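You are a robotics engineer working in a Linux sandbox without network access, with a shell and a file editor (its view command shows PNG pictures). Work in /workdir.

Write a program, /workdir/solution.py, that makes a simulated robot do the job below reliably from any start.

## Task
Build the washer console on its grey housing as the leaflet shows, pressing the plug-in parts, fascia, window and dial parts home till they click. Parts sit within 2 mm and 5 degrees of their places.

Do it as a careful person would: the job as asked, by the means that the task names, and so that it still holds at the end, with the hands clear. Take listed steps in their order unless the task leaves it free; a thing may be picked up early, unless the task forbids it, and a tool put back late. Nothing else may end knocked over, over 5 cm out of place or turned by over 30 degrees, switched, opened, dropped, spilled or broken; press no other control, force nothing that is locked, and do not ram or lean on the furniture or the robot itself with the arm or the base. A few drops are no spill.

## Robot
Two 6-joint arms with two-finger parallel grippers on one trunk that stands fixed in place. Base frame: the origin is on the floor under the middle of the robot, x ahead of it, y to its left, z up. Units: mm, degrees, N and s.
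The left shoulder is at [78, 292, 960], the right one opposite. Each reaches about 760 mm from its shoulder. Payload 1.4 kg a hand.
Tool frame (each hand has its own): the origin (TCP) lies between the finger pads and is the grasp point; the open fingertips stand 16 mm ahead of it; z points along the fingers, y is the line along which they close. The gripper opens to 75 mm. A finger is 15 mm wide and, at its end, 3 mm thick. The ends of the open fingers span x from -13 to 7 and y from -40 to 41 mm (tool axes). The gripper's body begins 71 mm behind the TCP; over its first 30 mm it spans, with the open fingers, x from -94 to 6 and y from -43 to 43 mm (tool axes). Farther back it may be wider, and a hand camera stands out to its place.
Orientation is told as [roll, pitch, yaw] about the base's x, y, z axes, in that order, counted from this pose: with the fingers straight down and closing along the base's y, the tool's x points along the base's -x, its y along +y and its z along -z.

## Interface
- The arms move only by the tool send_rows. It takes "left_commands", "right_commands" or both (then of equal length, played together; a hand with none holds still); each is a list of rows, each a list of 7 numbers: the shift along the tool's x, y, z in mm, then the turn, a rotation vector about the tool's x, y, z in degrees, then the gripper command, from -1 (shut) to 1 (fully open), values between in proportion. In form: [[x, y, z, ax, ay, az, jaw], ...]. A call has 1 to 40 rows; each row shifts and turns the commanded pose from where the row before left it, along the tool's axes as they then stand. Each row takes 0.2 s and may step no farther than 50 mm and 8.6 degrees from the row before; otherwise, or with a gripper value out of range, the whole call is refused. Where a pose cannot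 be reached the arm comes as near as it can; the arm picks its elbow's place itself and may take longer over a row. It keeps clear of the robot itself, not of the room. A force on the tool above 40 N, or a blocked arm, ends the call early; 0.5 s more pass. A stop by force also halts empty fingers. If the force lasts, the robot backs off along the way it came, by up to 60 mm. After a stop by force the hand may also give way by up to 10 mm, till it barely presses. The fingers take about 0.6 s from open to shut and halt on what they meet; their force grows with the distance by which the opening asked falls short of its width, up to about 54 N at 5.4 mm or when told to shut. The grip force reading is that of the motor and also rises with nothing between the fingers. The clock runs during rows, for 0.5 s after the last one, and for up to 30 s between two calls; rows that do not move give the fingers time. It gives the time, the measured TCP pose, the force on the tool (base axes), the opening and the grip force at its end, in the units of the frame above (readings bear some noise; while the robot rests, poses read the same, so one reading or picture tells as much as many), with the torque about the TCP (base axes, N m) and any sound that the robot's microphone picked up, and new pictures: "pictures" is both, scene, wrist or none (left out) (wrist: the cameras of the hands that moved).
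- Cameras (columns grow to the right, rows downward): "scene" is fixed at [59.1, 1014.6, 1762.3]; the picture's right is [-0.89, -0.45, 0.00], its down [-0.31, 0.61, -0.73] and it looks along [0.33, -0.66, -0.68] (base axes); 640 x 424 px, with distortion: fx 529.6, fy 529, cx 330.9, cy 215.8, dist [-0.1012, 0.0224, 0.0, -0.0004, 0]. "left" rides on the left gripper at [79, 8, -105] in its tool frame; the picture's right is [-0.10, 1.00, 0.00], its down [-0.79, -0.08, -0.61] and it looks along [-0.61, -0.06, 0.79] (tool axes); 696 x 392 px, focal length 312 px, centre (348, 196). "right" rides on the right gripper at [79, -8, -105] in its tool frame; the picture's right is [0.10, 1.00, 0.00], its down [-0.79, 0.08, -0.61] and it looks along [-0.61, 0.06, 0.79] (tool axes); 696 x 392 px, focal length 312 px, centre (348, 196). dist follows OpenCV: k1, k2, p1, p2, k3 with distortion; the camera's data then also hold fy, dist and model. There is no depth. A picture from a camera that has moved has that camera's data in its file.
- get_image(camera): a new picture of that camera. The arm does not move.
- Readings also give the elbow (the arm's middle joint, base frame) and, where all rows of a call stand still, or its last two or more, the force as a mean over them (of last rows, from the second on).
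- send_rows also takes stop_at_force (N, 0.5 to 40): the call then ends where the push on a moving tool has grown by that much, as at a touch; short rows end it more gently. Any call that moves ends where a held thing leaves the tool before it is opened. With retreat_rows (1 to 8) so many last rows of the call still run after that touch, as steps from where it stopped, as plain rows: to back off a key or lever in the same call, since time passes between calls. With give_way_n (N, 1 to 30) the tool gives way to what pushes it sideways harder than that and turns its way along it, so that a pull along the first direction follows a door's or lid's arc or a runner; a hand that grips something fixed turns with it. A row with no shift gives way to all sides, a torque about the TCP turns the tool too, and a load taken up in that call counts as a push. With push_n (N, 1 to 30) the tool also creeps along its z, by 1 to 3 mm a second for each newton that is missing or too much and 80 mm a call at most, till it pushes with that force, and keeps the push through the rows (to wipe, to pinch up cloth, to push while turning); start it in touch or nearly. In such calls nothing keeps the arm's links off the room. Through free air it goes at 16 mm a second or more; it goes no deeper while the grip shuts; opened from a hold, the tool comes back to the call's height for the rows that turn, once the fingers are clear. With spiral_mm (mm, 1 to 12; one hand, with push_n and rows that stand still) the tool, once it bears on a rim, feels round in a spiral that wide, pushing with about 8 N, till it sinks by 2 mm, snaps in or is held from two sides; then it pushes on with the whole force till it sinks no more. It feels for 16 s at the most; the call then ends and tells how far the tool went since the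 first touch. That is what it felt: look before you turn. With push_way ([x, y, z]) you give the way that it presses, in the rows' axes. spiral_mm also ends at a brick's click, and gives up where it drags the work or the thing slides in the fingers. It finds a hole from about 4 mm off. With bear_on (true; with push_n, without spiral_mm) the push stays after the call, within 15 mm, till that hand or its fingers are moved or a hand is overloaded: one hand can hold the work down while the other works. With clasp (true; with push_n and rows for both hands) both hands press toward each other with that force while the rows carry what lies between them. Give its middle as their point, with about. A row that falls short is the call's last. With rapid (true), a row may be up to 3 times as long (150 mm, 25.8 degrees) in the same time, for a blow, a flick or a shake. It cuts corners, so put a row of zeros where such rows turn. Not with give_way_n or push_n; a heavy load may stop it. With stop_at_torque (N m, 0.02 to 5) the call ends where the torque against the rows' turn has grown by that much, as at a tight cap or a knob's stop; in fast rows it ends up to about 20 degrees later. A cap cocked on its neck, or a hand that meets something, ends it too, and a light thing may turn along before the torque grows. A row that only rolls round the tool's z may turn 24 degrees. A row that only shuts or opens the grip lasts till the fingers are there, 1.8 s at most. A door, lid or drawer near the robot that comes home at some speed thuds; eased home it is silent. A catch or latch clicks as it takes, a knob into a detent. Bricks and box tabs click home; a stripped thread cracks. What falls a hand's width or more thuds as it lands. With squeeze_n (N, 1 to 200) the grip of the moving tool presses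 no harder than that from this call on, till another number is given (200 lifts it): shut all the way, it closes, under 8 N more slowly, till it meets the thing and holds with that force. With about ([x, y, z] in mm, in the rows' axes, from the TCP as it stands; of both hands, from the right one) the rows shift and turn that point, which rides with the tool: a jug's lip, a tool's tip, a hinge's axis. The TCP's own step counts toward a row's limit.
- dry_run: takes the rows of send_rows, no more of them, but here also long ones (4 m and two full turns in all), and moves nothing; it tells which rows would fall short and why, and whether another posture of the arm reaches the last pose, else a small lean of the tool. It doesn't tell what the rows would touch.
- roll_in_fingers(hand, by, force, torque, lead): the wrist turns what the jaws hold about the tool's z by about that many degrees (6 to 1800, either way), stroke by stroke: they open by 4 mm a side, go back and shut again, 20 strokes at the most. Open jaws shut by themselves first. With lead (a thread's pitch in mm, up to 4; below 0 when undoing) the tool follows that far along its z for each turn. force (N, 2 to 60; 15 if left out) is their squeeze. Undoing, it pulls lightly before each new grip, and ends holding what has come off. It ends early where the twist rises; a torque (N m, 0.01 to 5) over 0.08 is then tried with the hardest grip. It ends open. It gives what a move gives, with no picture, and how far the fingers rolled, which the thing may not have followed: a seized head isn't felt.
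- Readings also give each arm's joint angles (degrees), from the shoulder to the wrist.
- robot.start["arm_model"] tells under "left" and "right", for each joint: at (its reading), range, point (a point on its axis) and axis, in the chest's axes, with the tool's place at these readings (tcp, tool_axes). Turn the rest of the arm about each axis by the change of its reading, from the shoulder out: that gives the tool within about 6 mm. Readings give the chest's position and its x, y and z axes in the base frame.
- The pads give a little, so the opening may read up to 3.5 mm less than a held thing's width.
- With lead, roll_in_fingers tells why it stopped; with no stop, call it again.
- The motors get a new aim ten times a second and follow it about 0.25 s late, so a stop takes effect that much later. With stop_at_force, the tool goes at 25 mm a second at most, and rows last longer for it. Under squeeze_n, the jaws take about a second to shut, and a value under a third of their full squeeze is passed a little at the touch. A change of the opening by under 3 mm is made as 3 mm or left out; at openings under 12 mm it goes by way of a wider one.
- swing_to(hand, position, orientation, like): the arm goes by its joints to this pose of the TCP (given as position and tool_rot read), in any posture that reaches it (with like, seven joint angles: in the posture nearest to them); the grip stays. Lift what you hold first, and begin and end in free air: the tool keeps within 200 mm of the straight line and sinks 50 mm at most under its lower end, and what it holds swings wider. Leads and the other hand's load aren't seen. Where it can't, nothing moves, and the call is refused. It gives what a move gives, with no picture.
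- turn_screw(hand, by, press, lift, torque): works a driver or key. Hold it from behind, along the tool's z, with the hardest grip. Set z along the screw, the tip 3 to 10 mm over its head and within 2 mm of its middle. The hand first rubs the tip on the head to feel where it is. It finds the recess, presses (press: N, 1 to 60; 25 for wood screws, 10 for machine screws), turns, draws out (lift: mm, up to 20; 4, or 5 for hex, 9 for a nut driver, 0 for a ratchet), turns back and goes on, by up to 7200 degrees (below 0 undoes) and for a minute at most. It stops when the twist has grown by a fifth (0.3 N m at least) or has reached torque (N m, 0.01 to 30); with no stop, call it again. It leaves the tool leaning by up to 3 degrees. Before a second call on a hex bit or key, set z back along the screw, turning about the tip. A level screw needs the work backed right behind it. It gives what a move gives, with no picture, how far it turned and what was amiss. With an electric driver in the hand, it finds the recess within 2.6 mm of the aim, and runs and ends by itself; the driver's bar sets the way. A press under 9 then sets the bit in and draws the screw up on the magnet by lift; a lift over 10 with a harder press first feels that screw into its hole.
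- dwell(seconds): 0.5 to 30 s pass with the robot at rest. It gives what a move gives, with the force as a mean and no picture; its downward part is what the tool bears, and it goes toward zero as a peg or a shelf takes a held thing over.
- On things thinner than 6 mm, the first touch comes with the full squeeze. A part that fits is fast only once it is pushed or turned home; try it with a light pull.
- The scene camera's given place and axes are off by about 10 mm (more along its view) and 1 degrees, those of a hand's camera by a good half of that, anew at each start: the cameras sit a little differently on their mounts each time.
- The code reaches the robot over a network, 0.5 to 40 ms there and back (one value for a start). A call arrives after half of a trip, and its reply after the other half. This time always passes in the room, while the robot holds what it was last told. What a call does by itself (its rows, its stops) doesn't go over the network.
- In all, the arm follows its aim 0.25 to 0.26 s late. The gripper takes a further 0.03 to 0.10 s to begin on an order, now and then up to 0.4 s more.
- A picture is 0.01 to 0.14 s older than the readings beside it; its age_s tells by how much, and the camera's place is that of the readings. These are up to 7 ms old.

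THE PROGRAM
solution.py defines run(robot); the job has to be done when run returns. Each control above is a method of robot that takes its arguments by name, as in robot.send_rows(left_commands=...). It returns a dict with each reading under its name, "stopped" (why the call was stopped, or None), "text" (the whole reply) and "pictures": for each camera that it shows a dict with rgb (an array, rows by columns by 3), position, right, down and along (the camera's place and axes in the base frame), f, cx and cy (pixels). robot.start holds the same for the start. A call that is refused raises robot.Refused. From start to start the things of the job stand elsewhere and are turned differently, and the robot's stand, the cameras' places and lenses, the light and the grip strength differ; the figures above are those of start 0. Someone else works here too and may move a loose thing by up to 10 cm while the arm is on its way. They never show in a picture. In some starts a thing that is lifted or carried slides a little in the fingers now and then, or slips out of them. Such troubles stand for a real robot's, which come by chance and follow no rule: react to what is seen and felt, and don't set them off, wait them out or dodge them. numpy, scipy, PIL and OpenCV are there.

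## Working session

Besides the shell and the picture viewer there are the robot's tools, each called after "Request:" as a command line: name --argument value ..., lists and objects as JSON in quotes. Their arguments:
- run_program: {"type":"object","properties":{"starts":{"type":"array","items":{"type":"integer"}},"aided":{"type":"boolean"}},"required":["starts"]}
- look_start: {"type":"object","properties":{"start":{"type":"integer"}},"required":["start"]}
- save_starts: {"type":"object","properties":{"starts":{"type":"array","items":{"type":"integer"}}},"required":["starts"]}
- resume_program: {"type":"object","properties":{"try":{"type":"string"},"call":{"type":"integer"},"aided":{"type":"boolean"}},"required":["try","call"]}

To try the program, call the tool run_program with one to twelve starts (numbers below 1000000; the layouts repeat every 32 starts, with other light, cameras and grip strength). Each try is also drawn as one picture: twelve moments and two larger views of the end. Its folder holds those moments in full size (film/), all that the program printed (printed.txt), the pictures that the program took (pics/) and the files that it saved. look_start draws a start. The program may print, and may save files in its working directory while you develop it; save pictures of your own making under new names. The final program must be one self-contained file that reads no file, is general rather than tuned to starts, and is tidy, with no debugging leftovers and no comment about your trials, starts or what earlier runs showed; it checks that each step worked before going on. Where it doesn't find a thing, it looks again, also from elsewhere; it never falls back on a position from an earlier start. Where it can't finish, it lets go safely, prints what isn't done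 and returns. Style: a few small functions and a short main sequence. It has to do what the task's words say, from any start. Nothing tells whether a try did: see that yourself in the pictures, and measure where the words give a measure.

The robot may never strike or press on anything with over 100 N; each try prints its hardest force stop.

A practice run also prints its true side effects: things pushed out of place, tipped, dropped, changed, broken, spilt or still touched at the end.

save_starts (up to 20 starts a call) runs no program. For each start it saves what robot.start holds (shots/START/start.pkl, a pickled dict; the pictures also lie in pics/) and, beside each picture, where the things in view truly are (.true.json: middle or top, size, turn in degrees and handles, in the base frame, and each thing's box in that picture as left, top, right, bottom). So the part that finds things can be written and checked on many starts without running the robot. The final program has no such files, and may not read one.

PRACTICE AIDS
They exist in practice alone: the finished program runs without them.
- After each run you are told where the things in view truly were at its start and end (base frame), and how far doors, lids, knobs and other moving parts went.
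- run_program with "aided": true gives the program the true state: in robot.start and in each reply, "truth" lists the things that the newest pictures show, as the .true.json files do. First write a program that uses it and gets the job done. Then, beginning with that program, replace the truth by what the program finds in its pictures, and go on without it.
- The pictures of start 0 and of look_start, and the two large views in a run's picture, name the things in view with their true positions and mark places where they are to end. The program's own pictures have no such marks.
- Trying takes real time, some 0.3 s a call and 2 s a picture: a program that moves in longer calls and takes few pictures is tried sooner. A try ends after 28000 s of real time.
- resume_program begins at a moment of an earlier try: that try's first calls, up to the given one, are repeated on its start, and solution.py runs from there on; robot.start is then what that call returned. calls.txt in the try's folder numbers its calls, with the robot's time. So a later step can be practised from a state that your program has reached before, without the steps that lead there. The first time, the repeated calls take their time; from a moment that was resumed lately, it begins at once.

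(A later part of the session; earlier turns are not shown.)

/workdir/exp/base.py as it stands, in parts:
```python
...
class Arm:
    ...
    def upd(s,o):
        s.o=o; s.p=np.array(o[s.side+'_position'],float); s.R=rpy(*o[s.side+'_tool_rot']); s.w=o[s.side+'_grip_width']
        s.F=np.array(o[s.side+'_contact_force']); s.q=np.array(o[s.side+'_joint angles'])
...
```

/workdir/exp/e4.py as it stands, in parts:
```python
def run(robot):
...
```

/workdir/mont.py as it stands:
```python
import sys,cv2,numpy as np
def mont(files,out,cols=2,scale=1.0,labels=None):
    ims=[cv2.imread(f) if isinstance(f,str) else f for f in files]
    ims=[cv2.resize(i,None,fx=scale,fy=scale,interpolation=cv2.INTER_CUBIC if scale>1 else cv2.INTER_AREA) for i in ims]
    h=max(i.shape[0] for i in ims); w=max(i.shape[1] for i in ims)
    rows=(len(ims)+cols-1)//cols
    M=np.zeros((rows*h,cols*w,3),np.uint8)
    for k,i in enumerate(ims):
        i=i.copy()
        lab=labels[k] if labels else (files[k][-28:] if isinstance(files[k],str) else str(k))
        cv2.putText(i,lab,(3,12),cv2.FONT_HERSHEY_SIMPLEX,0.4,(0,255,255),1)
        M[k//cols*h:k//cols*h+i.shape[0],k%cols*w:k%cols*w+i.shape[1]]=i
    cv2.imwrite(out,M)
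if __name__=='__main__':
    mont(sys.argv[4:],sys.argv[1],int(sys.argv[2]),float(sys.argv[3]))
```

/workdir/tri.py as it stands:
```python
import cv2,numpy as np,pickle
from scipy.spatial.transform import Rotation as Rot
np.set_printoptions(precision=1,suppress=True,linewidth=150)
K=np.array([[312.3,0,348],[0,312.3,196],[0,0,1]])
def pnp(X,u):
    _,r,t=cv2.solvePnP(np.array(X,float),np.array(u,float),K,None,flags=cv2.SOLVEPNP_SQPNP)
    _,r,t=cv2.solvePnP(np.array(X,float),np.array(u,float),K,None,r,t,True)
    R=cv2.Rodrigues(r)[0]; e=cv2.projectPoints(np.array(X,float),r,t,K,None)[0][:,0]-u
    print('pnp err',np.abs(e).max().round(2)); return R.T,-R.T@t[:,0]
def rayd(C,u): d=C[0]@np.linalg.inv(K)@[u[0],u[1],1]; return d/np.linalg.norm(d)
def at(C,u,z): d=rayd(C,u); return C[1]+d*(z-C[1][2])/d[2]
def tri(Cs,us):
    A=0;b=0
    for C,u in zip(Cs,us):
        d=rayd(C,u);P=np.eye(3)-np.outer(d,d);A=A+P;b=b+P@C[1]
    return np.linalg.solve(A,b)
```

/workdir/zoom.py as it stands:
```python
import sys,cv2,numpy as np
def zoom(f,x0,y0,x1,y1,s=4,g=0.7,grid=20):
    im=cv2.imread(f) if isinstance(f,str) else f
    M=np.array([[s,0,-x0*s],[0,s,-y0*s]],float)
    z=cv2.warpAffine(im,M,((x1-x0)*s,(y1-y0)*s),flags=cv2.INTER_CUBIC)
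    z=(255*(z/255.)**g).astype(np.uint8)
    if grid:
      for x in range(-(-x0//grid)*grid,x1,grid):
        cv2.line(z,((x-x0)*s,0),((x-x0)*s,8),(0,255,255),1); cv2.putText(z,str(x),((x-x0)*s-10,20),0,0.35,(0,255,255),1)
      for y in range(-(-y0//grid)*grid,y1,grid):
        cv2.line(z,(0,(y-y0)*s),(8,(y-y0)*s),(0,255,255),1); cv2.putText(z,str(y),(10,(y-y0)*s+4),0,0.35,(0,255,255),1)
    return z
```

View /workdir/v/a.png

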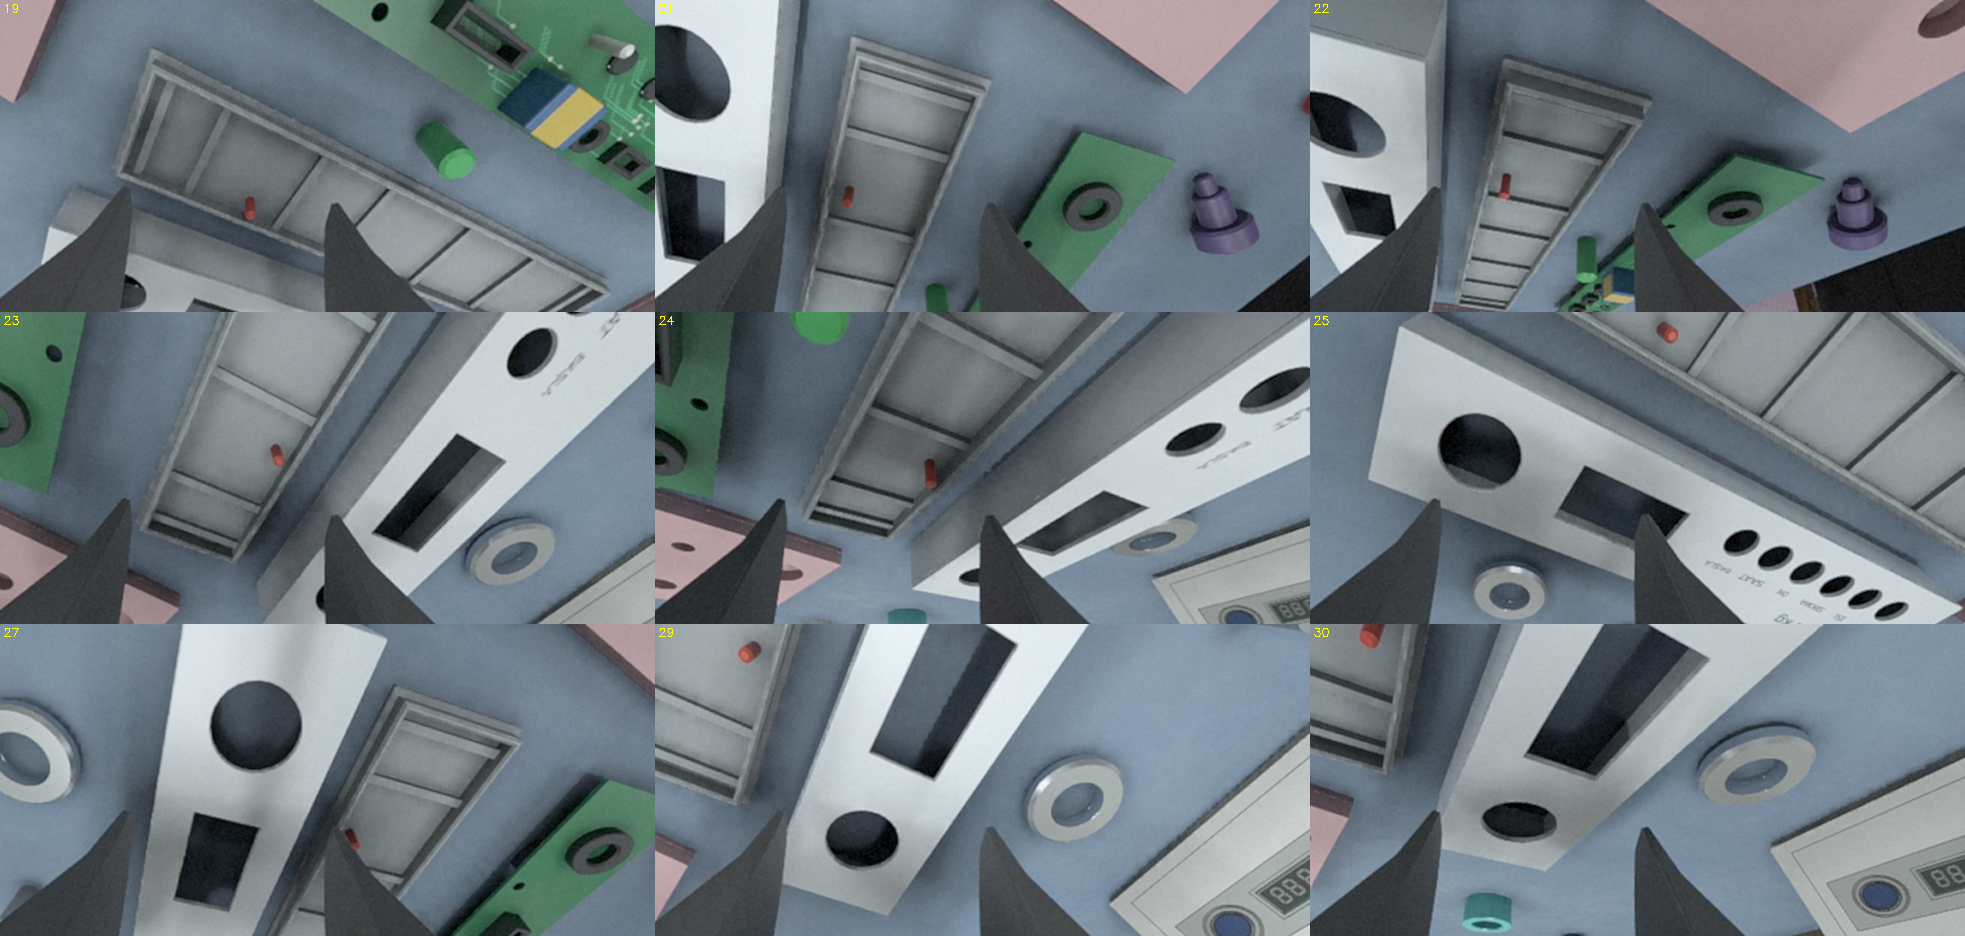

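```bash
mkdir -p /workdir/src; cd /workdir; cat > src/a_geom.py <<'E'
"""Builds the washer console as its leaflet shows.

Every part has a small solid model. The hand cameras fit these models to the edges in their pictures,
which gives where the hand, what it holds and the work truly are. Units: mm, N and degrees.
"""
import itertools

import cv2
import numpy as np
from scipy import ndimage
from scipy.spatial import ConvexHull
from scipy.spatial.transform import Rotation

TABLE = 740.0
UP = np.array([0.0, 0.0, 1.0])


class Trouble(Exception):
    """A step did not work."""


# ---------------------------------------------------------------- poses (4 x 4 matrices)

def shift(x=0.0, y=0.0, z=0.0):
    T = np.eye(4)
    T[:3, 3] = x, y, z
    return T


def turn(axis, degrees):
    """A turn about the x, y or z axis (0, 1, 2)."""
    c, s = np.cos(np.radians(degrees)), np.sin(np.radians(degrees))
    i, j = (axis + 1) % 3, (axis + 2) % 3
    T = np.eye(4)
    T[i, i], T[i, j], T[j, i], T[j, j] = c, -s, s, c
    return T


def twist(v):
    """The pose given by a shift and a rotation vector."""
    T = shift(*v[:3])
    T[:3, :3] = cv2.Rodrigues(np.radians(np.asarray(v[3:], float)))[0]
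    return T


def untwist(T):
    return np.r_[T[:3, 3], Rotation.from_matrix(T[:3, :3]).as_rotvec(degrees=True)]


def inv(T):
    out = np.eye(4)
    out[:3, :3] = T[:3, :3].T
    out[:3, 3] = -T[:3, :3].T @ T[:3, 3]
    return out


def apply(T, points):
    return np.asarray(points, float) @ T[:3, :3].T + T[:3, 3]


def length(v):
    return np.sqrt(np.sum(np.square(v), axis=-1))


def unit(v):
    return v / np.maximum(length(v), 1e-9)[..., None]


def heading(v):
    return np.degrees(np.arctan2(v[1], v[0]))


def angle(a, b):
    return np.degrees(np.arccos(np.clip(np.dot(a, b), -1, 1)))


def wrap(degrees):
    return (degrees + 180) % 360 - 180
E
cat > src/b_solid.py <<'E'


# ---------------------------------------------------------------- solid models

class Solid:
    """A convex solid, less its holes. `disc` (x, y, radius) makes it an upright cylinder."""

    def __init__(self, corners, planes, lines, colour, holes=(), disc=None):
        self.corners, self.planes = np.array(corners, float), np.array(planes, float)
        self.lines, self.colour, self.holes, self.disc = lines, np.array(colour, float), holes, disc
        self.middle = (self.corners.min(0) + self.corners.max(0)) / 2
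        self.radius = length(self.corners - self.middle).max()
        self.rims = self._rims()

    def _rims(self):
        """Points on the sharp edges, with the edges' directions."""
        out = [line_points(a, b) for a, b in self.lines]
        if self.disc:
            x, y, r = self.disc
            a = np.linspace(0, 2 * np.pi, int(8 + 2 * round(r)), endpoint=False)
            c, s, o = np.cos(a), np.sin(a), 0 * a
            out += [np.c_[x + r * c, y + r * s, o + z, -s, c, o] for z in self.corners[[0, -1], 2]]
        return np.vstack(out)

    def edges(self, eye):
        """The edge points as seen from `eye`, with those of the holes."""
        out = [self.rims] + [hole.edges(eye) for hole in self.holes]
        if self.disc:
            x, y, r = self.disc
            far = np.hypot(eye[0] - x, eye[1] - y)
            for side in (-1, 1) if far > r else ():
                a = np.arctan2(eye[1] - y, eye[0] - x) + side * np.arccos(r / far)
                out.append(line_points(*[(x + r * np.cos(a), y + r * np.sin(a), z) for z in self.corners[[0, -1], 2]]))
        return np.vstack(out)

    def span(self, eye, rays):
        """Where the rays enter and leave the solid, and its normals there."""
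        rate = rays @ self.planes[:, :3].T
        rate[np.abs(rate) < 1e-9] = 1e-9
        t = (self.planes[:, 3] - self.planes[:, :3] @ eye) / rate
        near, far = np.where(rate < 0, t, -1e9), np.where(rate > 0, t, 1e9)
        t0, t1 = near.max(1), far.min(1)
        n0, n1 = self.planes[near.argmax(1), :3], self.planes[far.argmin(1), :3]
        if self.disc:
            off, flat = eye[:2] - self.disc[:2], rays[:, :2]
            a, b = np.sum(flat * flat, 1) + 1e-12, flat @ off
            square = b * b - a * (off @ off - self.disc[2] ** 2)
            root = np.sqrt(np.maximum(square, 0))
            for t, n, sign in ((t0, n0, -1), (t1, n1, 1)):
                side = (sign * root - b) / a
                on = sign * side < sign * t
                t[on] = side[on]
                n[on] = np.c_[(off + flat[on] * side[on, None]) / self.disc[2], np.zeros(on.sum())]
            t1[square <= 0] = -1e9
        return t0, t1, n0, n1

    def hit(self, eye, rays):
        """Distance to the surface along each ray (inf for a miss), its normal, and whether it is in a hole."""
        t, leave, normal, _ = self.span(eye, rays)
        inner = np.zeros(len(rays), bool)
        for hole in self.holes:
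            h0, h1, _, wall = hole.span(eye, rays)
            through = (h0 <= t + 1e-3) & (h1 > t)
            t[through], normal[through] = h1[through], -wall[through]
            inner |= through
        return np.where((t < leave - 1e-3) & (t > 0), t, np.inf), normal, inner

    def distance(self, points):
        """About how far the points lie outside the solid."""
        d = (points @ self.planes[:, :3].T - self.planes[:, 3]).max(1)
        return np.maximum(d, length(points[:, :2] - self.disc[:2]) - self.disc[2]) if self.disc else d


def line_points(a, b):
    a, b = np.array(a, float), np.array(b, float)
    size = round(length(b - a) / 4) * 4 + 1
    count = int(max(2, size / np.clip(size / 8, 2, 6)))
    part = (np.arange(count)[:, None] + 0.5) / count
    return np.c_[a + part * (b - a), np.tile(unit(b - a), (count, 1))]


def box(x, y, long, wide, z0, z1, colour=(0, 0, 0), holes=()):
    low, high = np.array([x - long / 2, y - wide / 2, z0]), np.array([x + long / 2, y + wide / 2, z1])
    corners = [np.where(pick, high, low) for pick in itertools.product((0, 1), repeat=3)]
    lines = [(corners[i], corners[i + bit]) for bit in (1, 2, 4) for i in range(8) if not i & bit]
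    return Solid(corners, np.r_[np.c_[np.eye(3), high], np.c_[-np.eye(3), -low]], lines, colour, holes)


def disc(x, y, across, z0, z1, colour=(0, 0, 0), holes=()):
    r, around = across / 2, np.linspace(0, 2 * np.pi, 12, endpoint=False)
    corners = [(x + r * np.cos(a), y + r * np.sin(a), z) for z in (z0, z1) for a in around]
    return Solid(corners, [(0, 0, 1, z1), (0, 0, -1, -z0)], [], colour, holes, np.array([x, y, r]))


def hull(corners, lines, colour):
    planes = np.unique(ConvexHull(corners).equations.round(4), axis=0) * [1, 1, 1, -1]
    return Solid(corners, planes, [(corners[i], corners[j]) for i, j in lines], colour)


class Body:
    """Solids at a pose."""

    def __init__(self, solids, pose):
        self.solids, self.pose = solids, pose

    def corners(self):
        return apply(self.pose, np.vstack([solid.corners for solid in self.solids]))

    def distance(self, points):
        local = apply(inv(self.pose), points)
        return np.min([solid.distance(local) for solid in self.solids], axis=0)


def cast(bodies, eye, rays):
    """For each unit ray: how far it goes, the colour that it should meet, and which body (-1: the table)."""
    depth = np.where(rays[:, 2] < -1e-3, (TABLE - 1 - eye[2]) / np.minimum(rays[:, 2], -1e-3), 1e5)
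    colour, which = np.tile(BLUE_TOP, (len(rays), 1)), np.full(len(rays), -1)
    for number, body in enumerate(bodies):
        R = body.pose[:3, :3]
        local_eye, local = R.T @ (eye - body.pose[:3, 3]), rays @ R
        for solid in body.solids:
            to = solid.middle - local_eye
            near = np.flatnonzero(to @ to - (local @ to) ** 2 < solid.radius ** 2)
            if len(near):
                t, normal, inner = solid.hit(local_eye, local[near])
                first = t < depth[near]
                light = (0.58 + 0.42 * normal[first] @ R[2]).clip(0.35) * np.where(inner[first], 0.7, 1)
                near = near[first]
                depth[near], colour[near], which[near] = t[first], solid.colour * light[:, None], number
    return depth, colour, which
E
cat > src/d_view.py <<'E'


# ---------------------------------------------------------------- pictures and edge fitting

OPPONENT = np.array([[1 / 3, 1 / 3, 1 / 3], [1.2, -1.2, 0], [-0.7, -0.7, 1.4]], np.float32)


class View:
    """A picture, with its colours scaled so that the table has its usual blue, and the camera's pose."""

    def __init__(self, picture, pose=None):
        self.focal = np.array([picture["f"], picture.get("fy", picture["f"])])
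        self.centre = np.array([picture["cx"], picture["cy"]])
        self.pose = told_pose(picture) if pose is None else pose
        rgb = np.asarray(picture["rgb"], np.float32)
        if "dist" in picture:
            K = np.array([[self.focal[0], 0, self.centre[0]], [0, self.focal[1], self.centre[1]], [0, 0, 1]])
            rgb = cv2.undistort(rgb, K, np.array(picture["dist"], float))
        self.rgb = cv2.GaussianBlur(rgb * (BLUE_TOP / table_colour(rgb)).astype(np.float32), (0, 0), 0.6)
        self.tones = self.rgb @ OPPONENT.T
        self.size = np.array(rgb.shape[1::-1])
        self.riders = []

    def project(self, points):
        local = apply(inv(self.pose), points)
        return local[..., :2] / np.maximum(local[..., 2:], 1) * self.focal + self.centre

    def rays(self, pixels):
        flat = (np.asarray(pixels, float) - self.centre) / self.focal
        return unit(np.c_[flat, np.ones(len(flat))]) @ self.pose[:3, :3].T

    def on_level(self, pixels, z):
        rays = self.rays(pixels)
        return self.pose[:3, 3] + rays * ((z - self.pose[2, 3]) / np.minimum(rays[:, 2:], -1e-3))

    def shows(self, pixels, margin=3):
        return np.all((pixels >= margin) & (pixels <= self.size - 1 - margin), axis=-1)

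    def carried(self):
        """The fingers and what they hold, which ride with the camera."""
        return [Body(rider.solids, self.pose @ rider.pose) for rider in self.riders]


def told_pose(picture):
    T = shift(*picture["position"])
    T[:3, :3] = Rotation.from_matrix(np.c_[picture["right"], picture["down"], picture["along"]]).as_matrix()
    return T


def table_colour(rgb):
    """The colour of the well lit parts of the blue table top."""
    small = cv2.resize(rgb, None, fx=0.2, fy=0.2, interpolation=cv2.INTER_AREA).reshape(-1, 3) + 1
    hue = np.log(small[:, [0, 2]] / small[:, 1:2])
    usual = np.log(BLUE_TOP[[0, 2]] / BLUE_TOP[1])
    near = np.ones(len(small), bool)
    for width in (0.19, 0.13, 0.09, 0.07):
        close = (length(hue - usual) < width) & (hue[:, 1] - hue[:, 0] > 0.17) & (small[:, 1] > 50)
        if close.sum() > 30:
            near, usual = close, np.median(hue[close], axis=0)
    return np.exp([usual[0], 0, usual[1]]) * np.percentile(small[near, 1], 60)


def sample(image, pixels):
    pixels = pixels.astype(np.float32)
    return cv2.remap(image, pixels[..., 0], pixels[..., 1], cv2.INTER_LINEAR, borderMode=cv2.BORDER_REPLICATE)


class Outline:
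    """The edges of a body that a view should show, and the step in colour expected across each."""

    def __init__(self, view, body, others=(), riders=True):
        self.view, self.body = view, body
        eye = view.pose[:3, 3]
        edges = np.vstack([solid.edges(apply(inv(body.pose), eye)) for solid in body.solids])
        self.local, self.along = edges[:, :3], edges[:, 3:]
        ahead = (apply(body.pose, self.local) - eye) @ view.pose[:3, 2] > 30
        self.keep(ahead & view.shows(self.pixels()[0], 5))
        pixels, normal = self.pixels()
        bodies = [body, *others] + (view.carried() if riders else [])
        rays = view.rays(np.vstack([pixels + k * normal for k in (-0.7, 0.7, -3.5, 3.5)]))
        depth, colour, which = (a.reshape(4, len(pixels), *a.shape[1:]) for a in cast(bodies, eye, rays))
        gap = depth - length(apply(body.pose, self.local) - eye)
        own = (which[:2] == 0) & (np.abs(gap[:2]) < 6)
        covered = ((which > 0) & (gap < -6)).any(0) | (gap[:2] < -6).all(0) | (gap[:2] < -12).any(0)
        self.step = (colour[1] - colour[0]) @ OPPONENT.T
        self.keep(own.any(0) & ~covered & (length(self.step) > 12))

    def keep(self, which):
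        for name in ("local", "along", "step"):
            if hasattr(self, name):
                setattr(self, name, getattr(self, name)[which])

    def pixels(self):
        """Where the edges lie in the picture, and their normals there."""
        at = self.view.project(apply(self.body.pose, self.local))
        way = unit(self.view.project(apply(self.body.pose, self.local + 0.1 * self.along)) - at)
        return at, way[:, ::-1] * [1, -1]

    def profiles(self, reach):
        """Offsets along the normals; at each, the colour gradient as expected, and how like the edge it is."""
        at, normal = self.pixels()
        offsets = np.arange(-2 * reach - 2, 2 * reach + 3) / 2
        line = at[:, None] + offsets[:, None] * normal[:, None]
        side = (normal[:, ::-1] * [1, -1])[:, None]
        tones = sum(sample(self.view.tones, line + k * side) for k in (-1, 0, 1)) / 3
        change = tones[:, 4:] - tones[:, :-4]
        rise = np.einsum("nsc,nc->ns", change, unit(self.step))
        like = np.clip(rise / (length(change) + 2), 0, 1) * np.tanh(rise.clip(0) / (0.2 * length(self.step)[:, None] + 4))
        return offsets[2:-2], rise, like

    def measure(self, reach):
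        """Finds each edge within `reach` pixels; keeps its line in the picture and a weight."""
        at, self.normal = self.pixels()
        self.weight, self.level = np.zeros(len(at)), np.zeros(len(at))
        if len(at):
            offsets, rise, like = self.profiles(reach + 1)
            peak = (rise[:, 1:-1] >= rise[:, :-2]) & (rise[:, 1:-1] > rise[:, 2:])
            strong = np.sqrt(rise.clip(0) / np.maximum(rise.max(1, keepdims=True), 1))
            merit = (like * strong * np.exp(-0.5 * (offsets / (reach + 1)) ** 2))[:, 1:-1] * peak
            rows, best = np.arange(len(at)), merit.argmax(1) + 1
            a, b, c = (rise[rows, best + k] for k in (-1, 0, 1))
            found = offsets[best] + 0.25 * np.clip((a - c) / np.minimum(a - 2 * b + c, -1e-6), -1, 1)
            self.level = np.sum(at * self.normal, 1) + found
            self.weight = like[rows, best] ** 2 * (merit.max(1) > 0.1)

    def misses(self):
        """How far, in pixels, each edge lies from where it was found, and the gradient of that in space."""
        points = apply(self.body.pose, self.local)
        local = apply(inv(self.view.pose), points)
        scaled = self.normal * self.view.focal / local[:, 2:]
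        gradient = np.c_[scaled, -np.sum(scaled * local[:, :2], 1) / local[:, 2]] @ self.view.pose[:3, :3].T
        return np.sum(self.view.project(points) * self.normal, 1) - self.level, points, gradient

    def support(self):
        """The share of the expected edges that the picture shows at their places."""
        if not len(self.local):
            return 0.0
        self.measure(2)
        return float(np.mean(np.sqrt(self.weight) * np.exp(-0.5 * (self.misses()[0] / 0.9) ** 2)))


class Free:
    """Lets the pose of a view or body vary in a fit: by `sigma` along and about the axes of `frame`."""

    def __init__(self, owner, sigma, frame=None):
        self.owner, self.sigma = owner, np.maximum(sigma, 1e-3)
        self.frame = shift(*owner.pose[:3, 3]) if frame is None else frame
        self.rest, self.value = inv(self.frame) @ owner.pose, np.zeros(6)

    def nudge(self, step):
        self.value = self.value + step
        self.owner.pose = self.frame @ twist(self.value) @ self.rest

    def jacobian(self, points, gradient):
        arm = points - apply(self.frame, self.value[:3])
        return np.c_[gradient @ self.frame[:3, :3], np.radians(np.cross(arm, gradient) @ self.frame[:3, :3])]


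def fit(outlines, frees, reaches=(6, 4, 3, 2, 2), noise=0.7):
    """Moves the free poses till the outlines lie on the edges of their pictures. Gives the covariance."""
    prior = np.concatenate([free.sigma for free in frees]) ** -2.0
    for reach in reaches:
        for outline in outlines:
            outline.measure(reach)
        for scale in (reach, reach / 2, reach / 4):
            H, g = np.diag(prior), prior * np.concatenate([free.value for free in frees])
            for outline in outlines:
                miss, points, gradient = outline.misses()
                sign = {id(outline.body): 1, id(outline.view): -1}
                J = np.hstack([sign[id(free.owner)] * free.jacobian(points, gradient) if id(free.owner) in sign
                               else np.zeros((len(miss), 6)) for free in frees])
                weight = outline.weight / (1 + (miss / scale) ** 2) ** 2 / (noise * max(1, scale)) ** 2
                H += J.T @ (J * weight[:, None])
                g += J.T @ (weight * miss)
            for free, step in zip(frees, np.linalg.solve(H, -g).reshape(-1, 6)):
                free.nudge(step)
    return np.linalg.inv(H)


def best_shift(outlines, reach, stride=1):
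    """The shift in pixels at which the outlines of one view meet the most edges, and the share that they meet."""
    at, normal = (np.vstack(a) for a in zip(*[outline.pixels() for outline in outlines]))
    step = np.vstack([outline.step for outline in outlines])
    if len(at) < 5:
        return np.zeros(2), 0.0
    few = slice(None, None, 1 + len(at) // 300)
    at, normal, step, tones = at[few], normal[few], step[few], outlines[0].view.tones
    span = np.arange(-reach, reach + 1, stride)
    shifts = np.stack(np.meshgrid(span, span), -1).reshape(-1, 2)
    grid, across = at[:, None] + shifts, (0.8 + 0.4 * stride) * normal[:, None]
    change = sample(tones, grid + across) - sample(tones, grid - across)
    rise = np.einsum("nsc,nc->ns", change, unit(step).astype(np.float32)).clip(0)
    score = np.mean(rise / (length(change) + 2) * np.tanh(rise / (0.3 * length(step)[:, None] + 4)), axis=0)
    best = np.argmax(score * (1 - 0.1 * (length(shifts) / reach) ** 2))
    return shifts[best].astype(float), float(score[best])
E
python3 - <<'E'
import cv2,numpy as np
# colours of things in a few pictures
for f,pts in (('runs/006_start1/my/006.png',dict(table=(300,20),board=(150,110),sock=(118,140),yel=(340,160),blue=(322,165),pink=(30,180),hous=(370,240),fing=(240,260),teal=(40,352),pin=(336,112))),('runs/008_start1/my/019.png',dict(table=(200,20),board=(560,60),hous=(380,150),red=(358,176),green=(530,135),pink=(160,20),fasc=(200,215))),('runs/008_start1/my/021.png',dict(table=(420,40),rotor=(625,205),white=(240,120),hous=(345,145)))):
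    im=cv2.GaussianBlur(cv2.imread(f)[:,:,::-1],(0,0),1)
    print({k:im[y,x].tolist() for k,(x,y) in pts.items()})
for s in range(0,32,4):
  for c in ('left','right','scene'):
    im=cv2.resize(cv2.imread(f'shots/{s}/pics/000_{c}.png')[:,:,::-1],None,fx=.2,fy=.2,interpolation=cv2.INTER_AREA).reshape(-1,3)+1.
    h=np.log(im[:,[0,2]]/im[:,1:2]); m=(h[:,1]-h[:,0]>0.17)&(h[:,0]<-0.05)&(h[:,0]>-.45)
    print(np.median(im[m],0),np.median(h[m],0).round(2),end=' ')
  print()
E
```

```text
{'table': [72, 82, 91], 'board': [48, 90, 59], 'sock': [50, 50, 49], 'yel': [105, 83, 32], 'blue': [37, 50, 69], 'pink': [201, 156, 151], 'hous': [140, 139, 134], 'fing': [30, 29, 29], 'teal': [32, 77, 70], 'pin': [128, 126, 115]}
{'table': [48, 58, 68], 'board': [46, 87, 63], 'hous': [79, 85, 87], 'red': [101, 42, 38], 'green': [63, 145, 79], 'pink': [158, 130, 135], 'fasc': [37, 37, 39]}
{'table': [79, 95, 112], 'rotor': [76, 72, 101], 'white': [203, 214, 219], 'hous': [86, 93, 94]}
[ 98. 114. 133.] [-0.15  0.15] [102. 114. 129.] [-0.11  0.13] [ 86. 106. 123.] [-0.21  0.17] 
[113. 124. 138.] [-0.09  0.11] [110. 127. 143.] [-0.14  0.12] [104. 127. 150.] [-0.2   0.16] 
[109. 127. 144.] [-0.15  0.12] [107. 123. 140.] [-0.13  0.13] [105. 120. 137.] [-0.13  0.13] 
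[ 95. 112. 129.] [-0.16  0.14] [110. 126. 142.] [-0.13  0.12] [114. 130. 151.] [-0.13  0.15] 
[121. 142. 165.] [-0.16  0.15] [ 97. 115. 137.] [-0.16  0.16] [108. 124. 144.] [-0.14  0.14] 
[ 97. 118. 137.] [-0.19  0.16] [ 99. 123. 145.] [-0.21  0.17] [101. 116. 132.] [-0.15  0.13] 
[107. 127. 146.] [-0.17  0.14] [101. 114. 129.] [-0.12  0.12] [ 93. 109. 129.] [-0.16  0.17] 
[ 97. 114. 134.] [-0.17  0.16] [ 89. 105. 123.] [-0.16  0.15] [ 87. 102. 118.] [-0.16  0.14] 
```

```bash
cd /workdir; python3 - <<'E'
import sys; sys.path.insert(0,'/workdir')
from zoom import *
a=zoom('runs/009_start1/my/014.png',110,130,630,392,3,g=0.55); b=zoom('runs/009_start1/my/018.png',110,130,630,392,3,g=0.55)
cv2.imwrite('v/a.png',np.vstack([a,b]))
E
```

```text
(no output)
```

View /workdir/v/a.png

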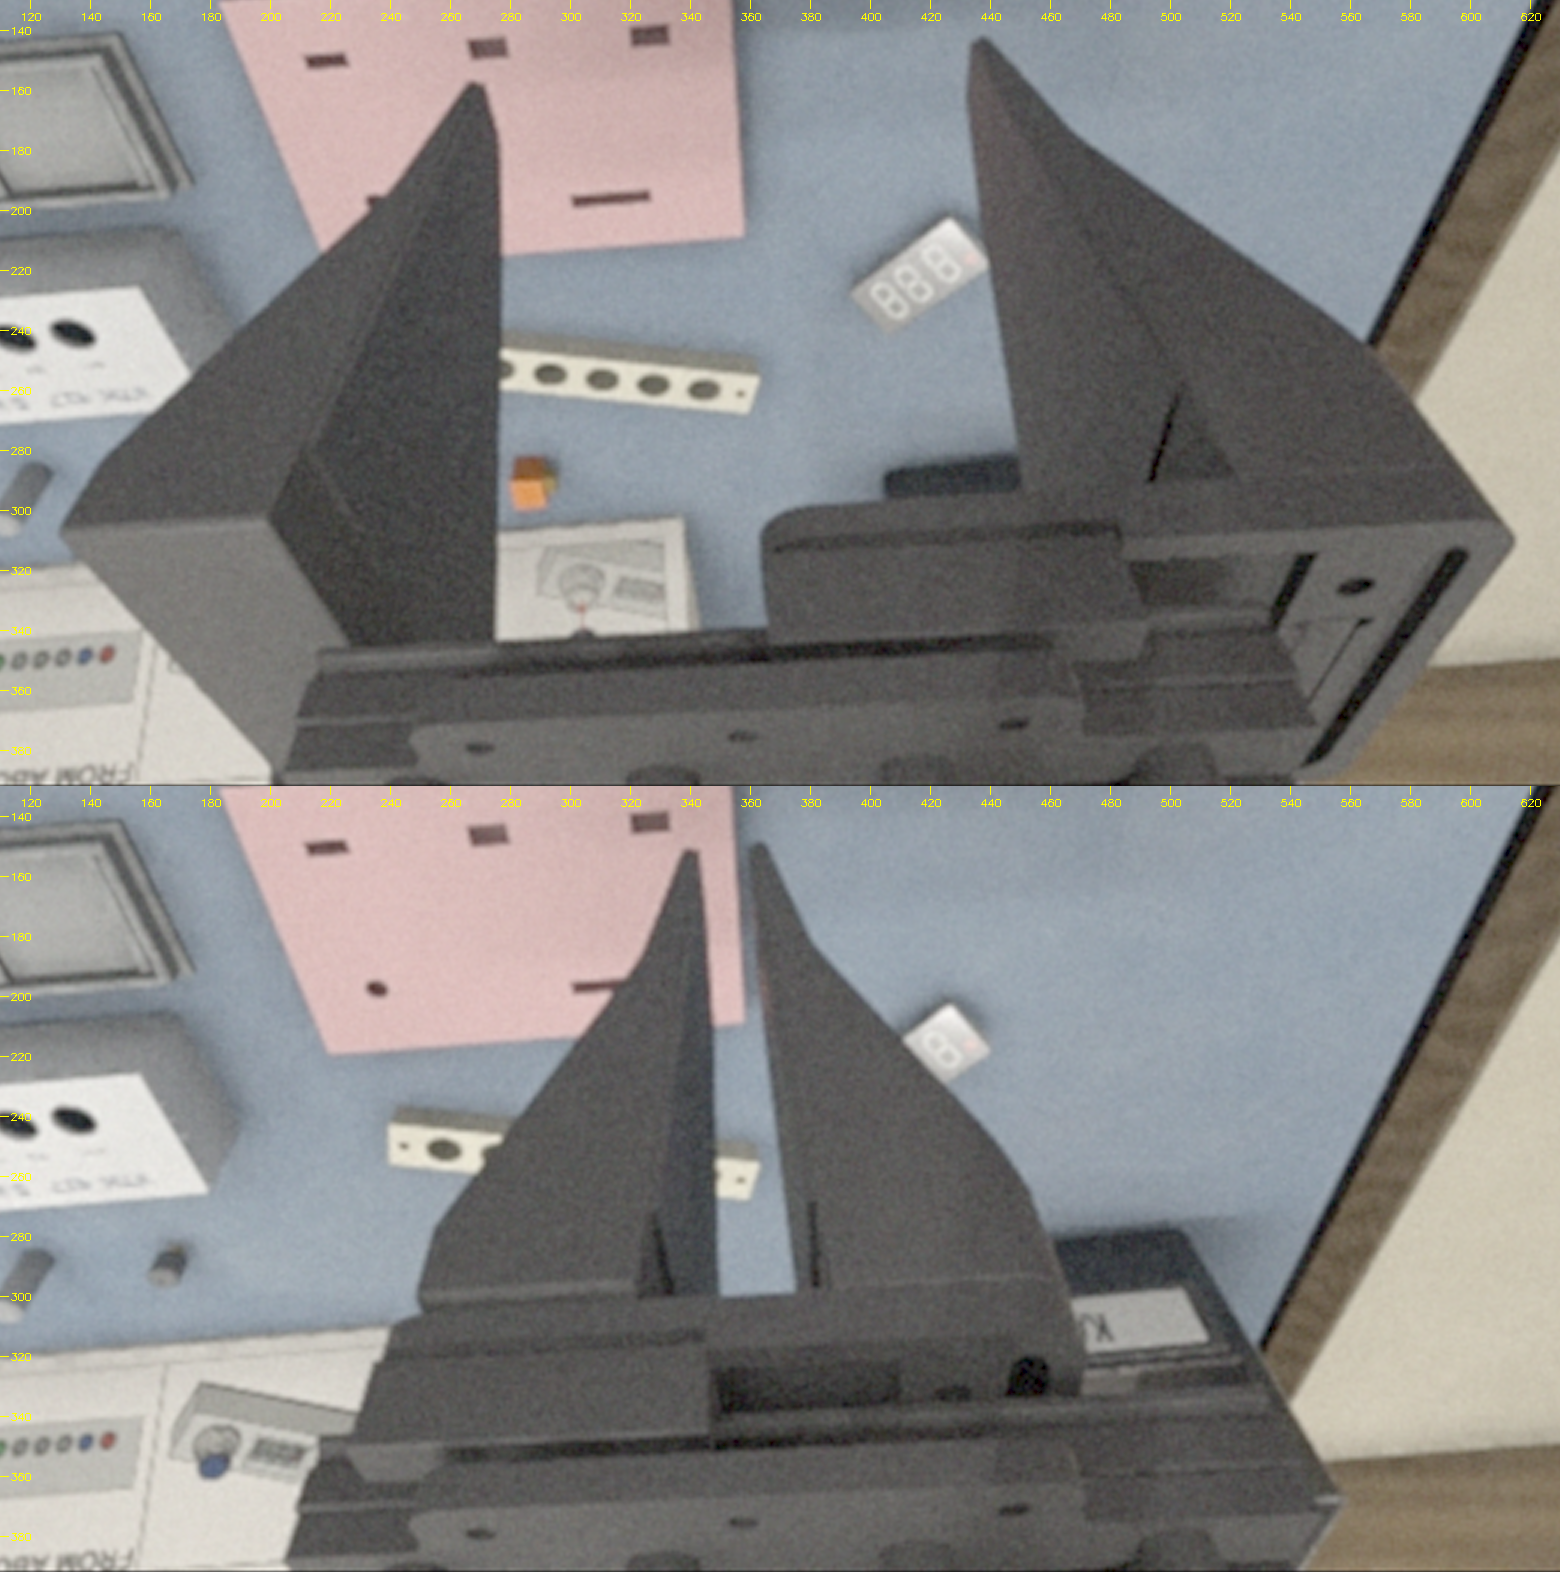

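```bash
cd /workdir; python3 - <<'E'
import sys; sys.path.insert(0,'/workdir')
from tri import *
a=lambda x,y:(110+x/3,130+y/3); b=lambda x,y:(110+x/3,130+(y-786)/3)
Rc=np.array([[-0.0975,0.9952,0.001],[-0.787,-0.0765,-0.612],[-0.609,-0.0605,0.791]]).T
c=np.array([79,8,-105.])
F={'Ltip_out':(-1,(470,84),(686,851)),'Ltip_in':(-1,(484,84),(698,851)),'Lbase_out':(-1,(61,531),(417,1299)),'Lknee':(-1,(104,462),(436,1227)),'Lknee2':(-1,(401,180),(643,953)),'Lbase_in':(-1,(270,516),(636,1296)),'Lin':(-1,(303,455),(654,1217)),'Lheel':(-1,(497,145),(705,925)),
'Rtip_in':(1,(975,38),(753,843)),'Rtip_out':(1,(987,38),(765,843)),'Rknee2':(1,(1072,132),(813,943)),'Rknee':(1,(1372,347),(1030,1190)),'Rbase':(1,(1516,540),(1083,1370)),'Rin':(1,(1183,390),(812,1203))}
for k,(s,u,v) in F.items():
    A=(Rc,c-[0,s*37.3,0]);B=(Rc,c-[0,s*3.65,0]); print(k,tri((A,B),(a(*u),b(*v))))
# inner silhouette of the left finger (rear edge of the pad) on the plane y=-0.7
for s,u in ((-1,(497,145)),(-1,(501,300)),(-1,(497,640)),(1,(967,100)),(1,(1021,490))):
    d=rayd((Rc,c),a(*u)); print(c+d*(s*37.3-c[1])/d[1])
E
```

```text
Ltip_out [ 8.3  0.3 20.4]
Ltip_in [ 7.4  2.  21.7]
Lbase_out [  8.  -22.2 -55.6]
Lknee [  7.8 -22.5 -47.6]
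Lknee2 [ 6.1 -5.3 -1.5]
Lbase_in [  7.9  -2.3 -55.8]
Lin [  9.4  -0.8 -49.5]
Lheel [-3.5  2.  19.1]
Rtip_in [ 7.9  3.3 21.9]
Rtip_out [ 7.7  5.1 22. ]
Rknee2 [ 6.8 10.3 -3.6]
Rknee [  4.7  28.1 -42.9]
Rbase [  6.8  26.7 -64. ]
Rin [  9.2   6.6 -48.5]
[ -6.6 -37.3  25.4]
[-24.2 -37.3   6.2]
[-53.6 -37.3 -35.5]
[ 4.1 37.3 10.9]
[-28.4  37.3 -32.2]
```

```bash
mkdir -p /workdir/dev; cd /workdir; cat > dev/pm.py <<'E'
# parametric models for fitting dimensions (development only)
import pickle,os,sys
BLUE_TOP=None
for f in ('a_geom','b_solid','d_view'): exec(open(f'/workdir/src/{f}.py').read())
BLUE_TOP=np.array([103.,120,139])
np.set_printoptions(precision=2,suppress=True,linewidth=170)
PAR=pickle.load(open('/workdir/dev/par.pkl','rb')) if os.path.exists('/workdir/dev/par.pkl') else {}
USED=[]
def P(n,d):
    if n not in USED: USED.append(n)
    return PAR.setdefault(n,float(d))
BLACK=(58,58,60); GREY=(160,164,165); GREEN=(72,140,92); WHITE=(222,226,230); BRASS=(190,160,75); PINK=(225,175,178)
def board():
    t=P('b_t',1.6); ky=P('b_ky',-11.7); kx=P('b_kx',-63); kp=P('b_kp',20.8); sy=P('b_sy',12.2); sh=t+P('b_sh',5)
    def sock(x,y,l,w,il,iw,h): return box(x,y,l,w,t,h,BLACK,[box(x,y,il,iw,t,h)])
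    def ring(x,y,d,i,h): return disc(x,y,d,t,h,BLACK,[disc(x,y,i,t,h)])
    S=[box(0,0,P('b_l',281),P('b_w',47),0,t,GREEN,[disc(P('b_hx',79),P('b_hy',15.7),P('b_hd',5.5),0,t)])]
    S+=[disc(kx+(i-2.5)*kp,ky,P('b_swd',8),t,t+P('b_swh',3),(75,75,76)) for i in range(6)]
    S+=[disc(kx+s*P('b_pin',67.7),ky,P('b_pind',4),t,t+P('b_pinh',16),(200,198,185)) for s in(-1,1)]
    S+=[sock(x,sy,P('b_rl',18.5),P('b_rw',12),P('b_ril',13),P('b_riw',7),sh) for x in (P('b_r1',-118.3),P('b_r2',-84.2))]
    S+=[sock(P('b_c',-51.2),sy,P('b_cl',18.5),P('b_cw',10),P('b_cil',13),P('b_ciw',5),sh),ring(P('b_z',-25),sy,P('b_zd',13),P('b_zi',7.5),sh)]
    S+=[sock(P('b_dx',45),P('b_dy',5.2),P('b_dl',31),P('b_dw',10),P('b_dil',26),P('b_diw',5),t+P('b_dh',14)),ring(P('b_ox',109.6),P('b_oy',-.3),P('b_od',26),P('b_oi',12.5),t+P('b_oh',6))]
    S+=[box(P('b_tx',5),P('b_ty',12.4),P('b_tl',21),P('b_tw',17.5),t,t+P('b_th',20),(70,100,160)),box(P('b_tx',5),P('b_ty',12.4),P('b_yl',12.5),P('b_yw',18),t,t+P('b_th',20)+.2,(215,180,85))]
    return S
def housing():
    t=P('h_t',3); h=P('h_h',11)
    S=[box(0,0,P('h_l',294),P('h_w',60),0,t,GREY),box(0,0,P('h_ol',287),P('h_ow',53),t,h,GREY,[box(0,0,P('h_il',282),P('h_iw',48),t,h)]),
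       disc(P('h_px',79),P('h_py',15.7),P('h_pd',4.5),t,P('h_ph',18),(200,75,65))]
    S+=[box(P(f'h_r{i}',x),0,P('h_rw',4),P('h_iw',48),t,P('h_rh',6),GREY) for i,x in enumerate((-132,-80,-20,45,100,132))]
    return S
def fascia():
    h=P('f_h',33); t=h-P('f_t',3)
    H=[disc(P('f_kx',-63)+(i-2.5)*P('f_kp',20.8),P('f_ky',-11.7),P('f_kd',15.5),t,h) for i in range(6)]+[disc(P('f_ox',109.6),P('f_oy',0),P('f_od',30),t,h),box(P('f_wx',45),P('f_wy',3),P('f_wl',50),P('f_ww',26),t,h)]
    return [box(0,0,P('f_l',294),P('f_w',60),0,h,WHITE,H+[box(0,0,288,54,0,t)])]
def frame():
    h=P('k_h',12)
    return [box(0,0,P('k_l',147),P('k_w',22),0,h,(205,200,170),[disc((i-2.5)*P('k_kp',20.8),0,P('k_kd',15),0,h) for i in range(6)]+[disc(s*P('k_pin',67.7),0,P('k_pd',5),0,h) for s in(-1,1)])]
def key(c): return lambda:[disc(0,0,P('key_d',14),0,P('key_h',30),c)]
def relay(): return [box(0,0,P('r_l',19),P('r_w',15),P('r_p',5),P('r_h',20),(215,110,55)),box(0,0,P('r_pl',12),P('r_pw',6),0,P('r_p',5),BRASS)]
def capac(): return [box(0,0,P('c_l',18),P('c_w',11),P('c_p',5),P('c_h',20),(205,180,65)),box(0,0,P('c_pl',12),P('c_pw',4),0,P('c_p',5),BRASS)]
def buzzer(): return [disc(0,0,P('z_d',14),P('z_p',5),P('z_h',16),(75,75,76)),disc(0,0,P('z_pd',7),0,P('z_p',5),BRASS)]
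def display(): return [box(0,0,P('d_l',50),P('d_w',24),P('d_p',6),P('d_h',16),(50,50,52)),box(0,P('d_py',0),P('d_pl',25),P('d_pw',4),0,P('d_p',6),BRASS)]
def rotor():
    c=(95,72,135); z=[0,P('o_z1',6),P('o_z2',17),P('o_z3',33),P('o_z4',44)]
    return [disc(0,0,P(f'o_d{i}',d),z[i],z[i+1],c) for i,d in enumerate((12,25,14,9))]
def lring(): return [disc(0,0,P('l_d',41),0,P('l_h',22),(70,170,160),[disc(0,0,P('l_i',26),0,P('l_h',22))])]
def knob(): return [disc(0,0,P('n_d',34),0,P('n_h',20),(200,203,203),[disc(0,0,P('n_i',22),P('n_z',15),P('n_h',20))])]
def bezel(): return [disc(0,0,P('e_d',46),P('e_z',4),P('e_h',9),(185,185,182),[disc(0,0,P('e_i',24),0,P('e_h',9))]),disc(0,0,P('e_sd',29),0,P('e_z',4),(120,120,120),[disc(0,0,P('e_i',24),0,P('e_h',9))])]
def bcap(): return [disc(0,0,P('p_d',28),P('p_z',4),P('p_h',8),(60,85,160)),disc(0,0,P('p_sd',21),0,P('p_z',4),(60,85,160))]
def finger(side,w):
    fx=P('g_x',6); dark=(45,45,46)
    lv=[(16,-P('g_heel',4),P('g_t0',1.8)),(P('g_z1',-8),-P('g_x1',25),P('g_t1',7.8)),(P('g_z2',-50),-P('g_x2',62),P('g_t2',25)),(-62,-94,P('g_t3',25))]
    S=[]
    for k,(a,b) in enumerate(zip(lv,lv[1:])):
        c=[(x,side*(w/2+y),z) for z,r,t in (a,b) for x,y in ((fx,0),(fx,t),(r,t*.5),(r,0))]
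        S.append(hull(c,[(1,5),(3,7),(0,4)]*(k<2)+[(0,1),(0,3)]*(k==0),dark))
    return S
def gripper(w): return finger(1,w)+finger(-1,w)+[hull([(x,y,z) for x in(-94,7) for y in(-45,45) for z in(-100,-59)],[(0,1)],(45,45,46))]
def mount(sg):
    T=shift(79,8*sg,-105); T[:3,:3]=Rotation.from_matrix(np.array([[-0.0975*sg,0.9952,0.001],[-0.7872,-0.077*sg,-0.6118],[-0.609,-0.06*sg,0.791]]).T).as_matrix(); return T
DOWN=np.diag([-1.,1,-1,1])
def tool(o,side):
    T=shift(*o[side+'_position']); T[:3,:3]=Rotation.from_euler('xyz',o[side+'_tool_rot'],degrees=True).as_matrix(); return T@DOWN
def draw(view,outs,s=2,g=0.7,bad=True):
    im=cv2.resize((255*(view.rgb.clip(0,255)/255)**g).astype(np.uint8)[:,:,::-1].copy(),None,fx=s,fy=s,interpolation=cv2.INTER_CUBIC)
    for o in outs:
        if not len(o.local): continue
        o.measure(2); m=o.misses()[0]; at=o.pixels()[0]
        for (x,y),w,e in zip((at+.5)*s-.5,o.weight,m):
            cv2.circle(im,(int(round(x*8)),int(round(y*8))),8,(0,255,0) if w>.2 and abs(e)<.8 else (0,0,255),-1,cv2.LINE_AA,3)
    return im
def shape_fit(items,frees,reach,prior=3.0,fixed=()):
    """items: (outline, model function)."""
    names=[];per={}
    for o,f in items:
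        if id(f) not in per:
            USED.clear(); f(); ns=[n for n in USED if n not in fixed]; var=[]
            for n in ns:
                PAR[n]+=1e-3; var.append(f()); PAR[n]-=1e-3
            per[id(f)]=(ns,var); names+=[n for n in ns if n not in names]
    nf=6*len(frees); N=nf+len(names); col={id(fr.owner):6*i for i,fr in enumerate(frees)}; byo={id(fr.owner):fr for fr in frees}
    pr=np.r_[np.concatenate([fr.sigma for fr in frees])**-2.,np.full(len(names),prior**-2)]
    H=np.diag(pr); g=pr*np.r_[np.concatenate([fr.value for fr in frees]),np.zeros(len(names))]; allm=[]
    for o,f in items:
        if len(o.local)<3: continue
        o.measure(reach); miss,pts,grad=o.misses(); eye=apply(inv(o.body.pose),o.view.pose[:3,3])
        base=np.vstack([s.edges(eye) for s in o.body.solids])
        idx=np.array([np.argmin(np.abs(base-np.r_[l,a]).sum(1)) for l,a in zip(o.local,o.along)])
        J=[];C=[]
        for own,sg in((o.body,1),(o.view,-1)):
            if id(own) in col: J.append(sg*byo[id(own)].jacobian(pts,grad)); C+=list(range(col[id(own)],col[id(own)]+6))
        for n,v in zip(*per[id(f)]):
            e=np.vstack([s.edges(eye) for s in v])
            if e.shape!=base.shape: continue
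            J.append(np.sum(((e-base)[idx,:3]@o.body.pose[:3,:3].T)*grad,1)[:,None]*1e3); C.append(nf+names.index(n))
        J=np.hstack(J); sc=reach/3; w=o.weight/(1+(miss/sc)**2)**2/(.5*max(1,sc))**2
        H[np.ix_(C,C)]+=J.T@(J*w[:,None]); g[C]+=J.T@(w*miss); allm.append(miss[o.weight>.3])
    st=np.linalg.solve(H,-g); sd=np.sqrt(np.diag(np.linalg.inv(H)))
    for i,fr in enumerate(frees): fr.nudge(st[6*i:6*i+6])
    for n,d in zip(names,st[nf:]): PAR[n]+=np.clip(d,-2,2)
    print('median miss',np.median(np.abs(np.concatenate(allm))).round(3),'max step',np.abs(st[nf:]).max().round(2))
    return dict(zip(names,sd[nf:]))
def save(): pickle.dump(PAR,open('/workdir/dev/par.pkl','wb'))
def load(run):
    L=pickle.load(open(f'/workdir/runs/{run}/log.pkl','rb'))
    for i,l in enumerate(L): l['cam']['rgb']=cv2.imread(f'/workdir/runs/{run}/my/{i:03d}.png')[:,:,::-1]; l['name']=f'{run[:3]}/{i}'
    return L
def image_shift(view,px):
    """turn the camera so that the model moves by px"""
    view.pose=view.pose@twist([0,0,0,np.degrees(px[1]/view.focal[1]),-np.degrees(px[0]/view.focal[0]),0])
E
cat > dev/ffit.py <<'E'
exec(open('/workdir/dev/pm.py').read())
from mont import mont
# fingers: tool frame placed at a vertical pose high over the table
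T=shift(0,0,2000)@DOWN
groups=[]
L=load('009_start1')
groups+=[(-1,[(l['cam'],l['o']['right_grip_width']) for l in L[8:13]]),(1,[(l['cam'],l['o']['left_grip_width']) for l in L[14:19]])]
for s in range(0,32):
    d=pickle.load(open(f'/workdir/shots/{s}/start.pkl','rb'))
    for side,sg in(('left',1),('right',-1)): groups.append((sg,[(d['pictures'][side],d[side+'_grip_width'])]))
class Shared(View):
    pose=property(lambda s:s.m.pose,lambda s,v:setattr(s.m,'pose',v))
    def __init__(s,pic,m): s.m=m; p=m.pose; View.__init__(s,pic,p)
G=[]
for sg,pics in groups:
    m=Body([],T@mount(sg)); vs=[(Shared(p,m),(lambda w=w:gripper(w)[:6])) for p,w in pics]
    fr=Free(m,np.array([3,3,3,.4,.4,.4]),T@shift(79,8*sg,-105))
    o=Outline(vs[0][0],Body(vs[0][1](),T)); px,sc=best_shift([o],20)
    fr.nudge(np.r_[-(mount(sg)[:3,:2]@px)*110/312,0,0,0]); G.append((m,fr,vs,sg))
for it,reach in enumerate((8,8,6,5,4,3,2,2,2,2)):
    items=[]
    for m,fr,vs,sg in G:
        for v,f in vs:
            o=Outline(v,Body(f(),T)); items.append((o,f))
    # shared camera: let the jacobian go to the shared owner
    class Prox: pass
    frees=[g[1] for g in G]
    for (o,f) in items:
        v=o.view; m=v.m; m.__dict__.update({k:getattr(v,k) for k in('focal','centre','size')}); 
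    import types
    for o,f in items:
        o.real=o.view
    _id=id
    def id(x): return _id(x.m) if isinstance(x,Shared) else _id(x)
    sd=shape_fit(items,frees,reach,fixed=('g_x',)+(('g_heel','g_t0','g_z1','g_x1','g_t1','g_z2','g_x2','g_t2') if it<2 else ()))
    del id
print({n:(round(PAR[n],2),round(sd[n],2)) for n in sd})
V=np.array([g[1].value for g in G]); sgs=np.array([g[3] for g in G])
print(V[:4]); print(V[sgs>0].mean(0),V[sgs<0].mean(0),V.std(0)); save()
mont([draw(o.view,[o],2)[240:720,200:1250] for o,f in (items[0],items[9],items[12],items[15])],'/workdir/v/a.png',2,0.9)
E
PYTHONPATH=. python3 dev/ffit.py
```

```text
Traceback (most recent call last):
  File "/workdir/dev/ffit.py", line 1, in <module>
    exec(open('/workdir/dev/pm.py').read())
    ~~~~^^^^^^^^^^^^^^^^^^^^^^^^^^^^^^^^^^^
  File "<string>", line 4, in <module>
  File "<string>", line 8, in <module>
ModuleNotFoundError: No module named 'cv2'
```

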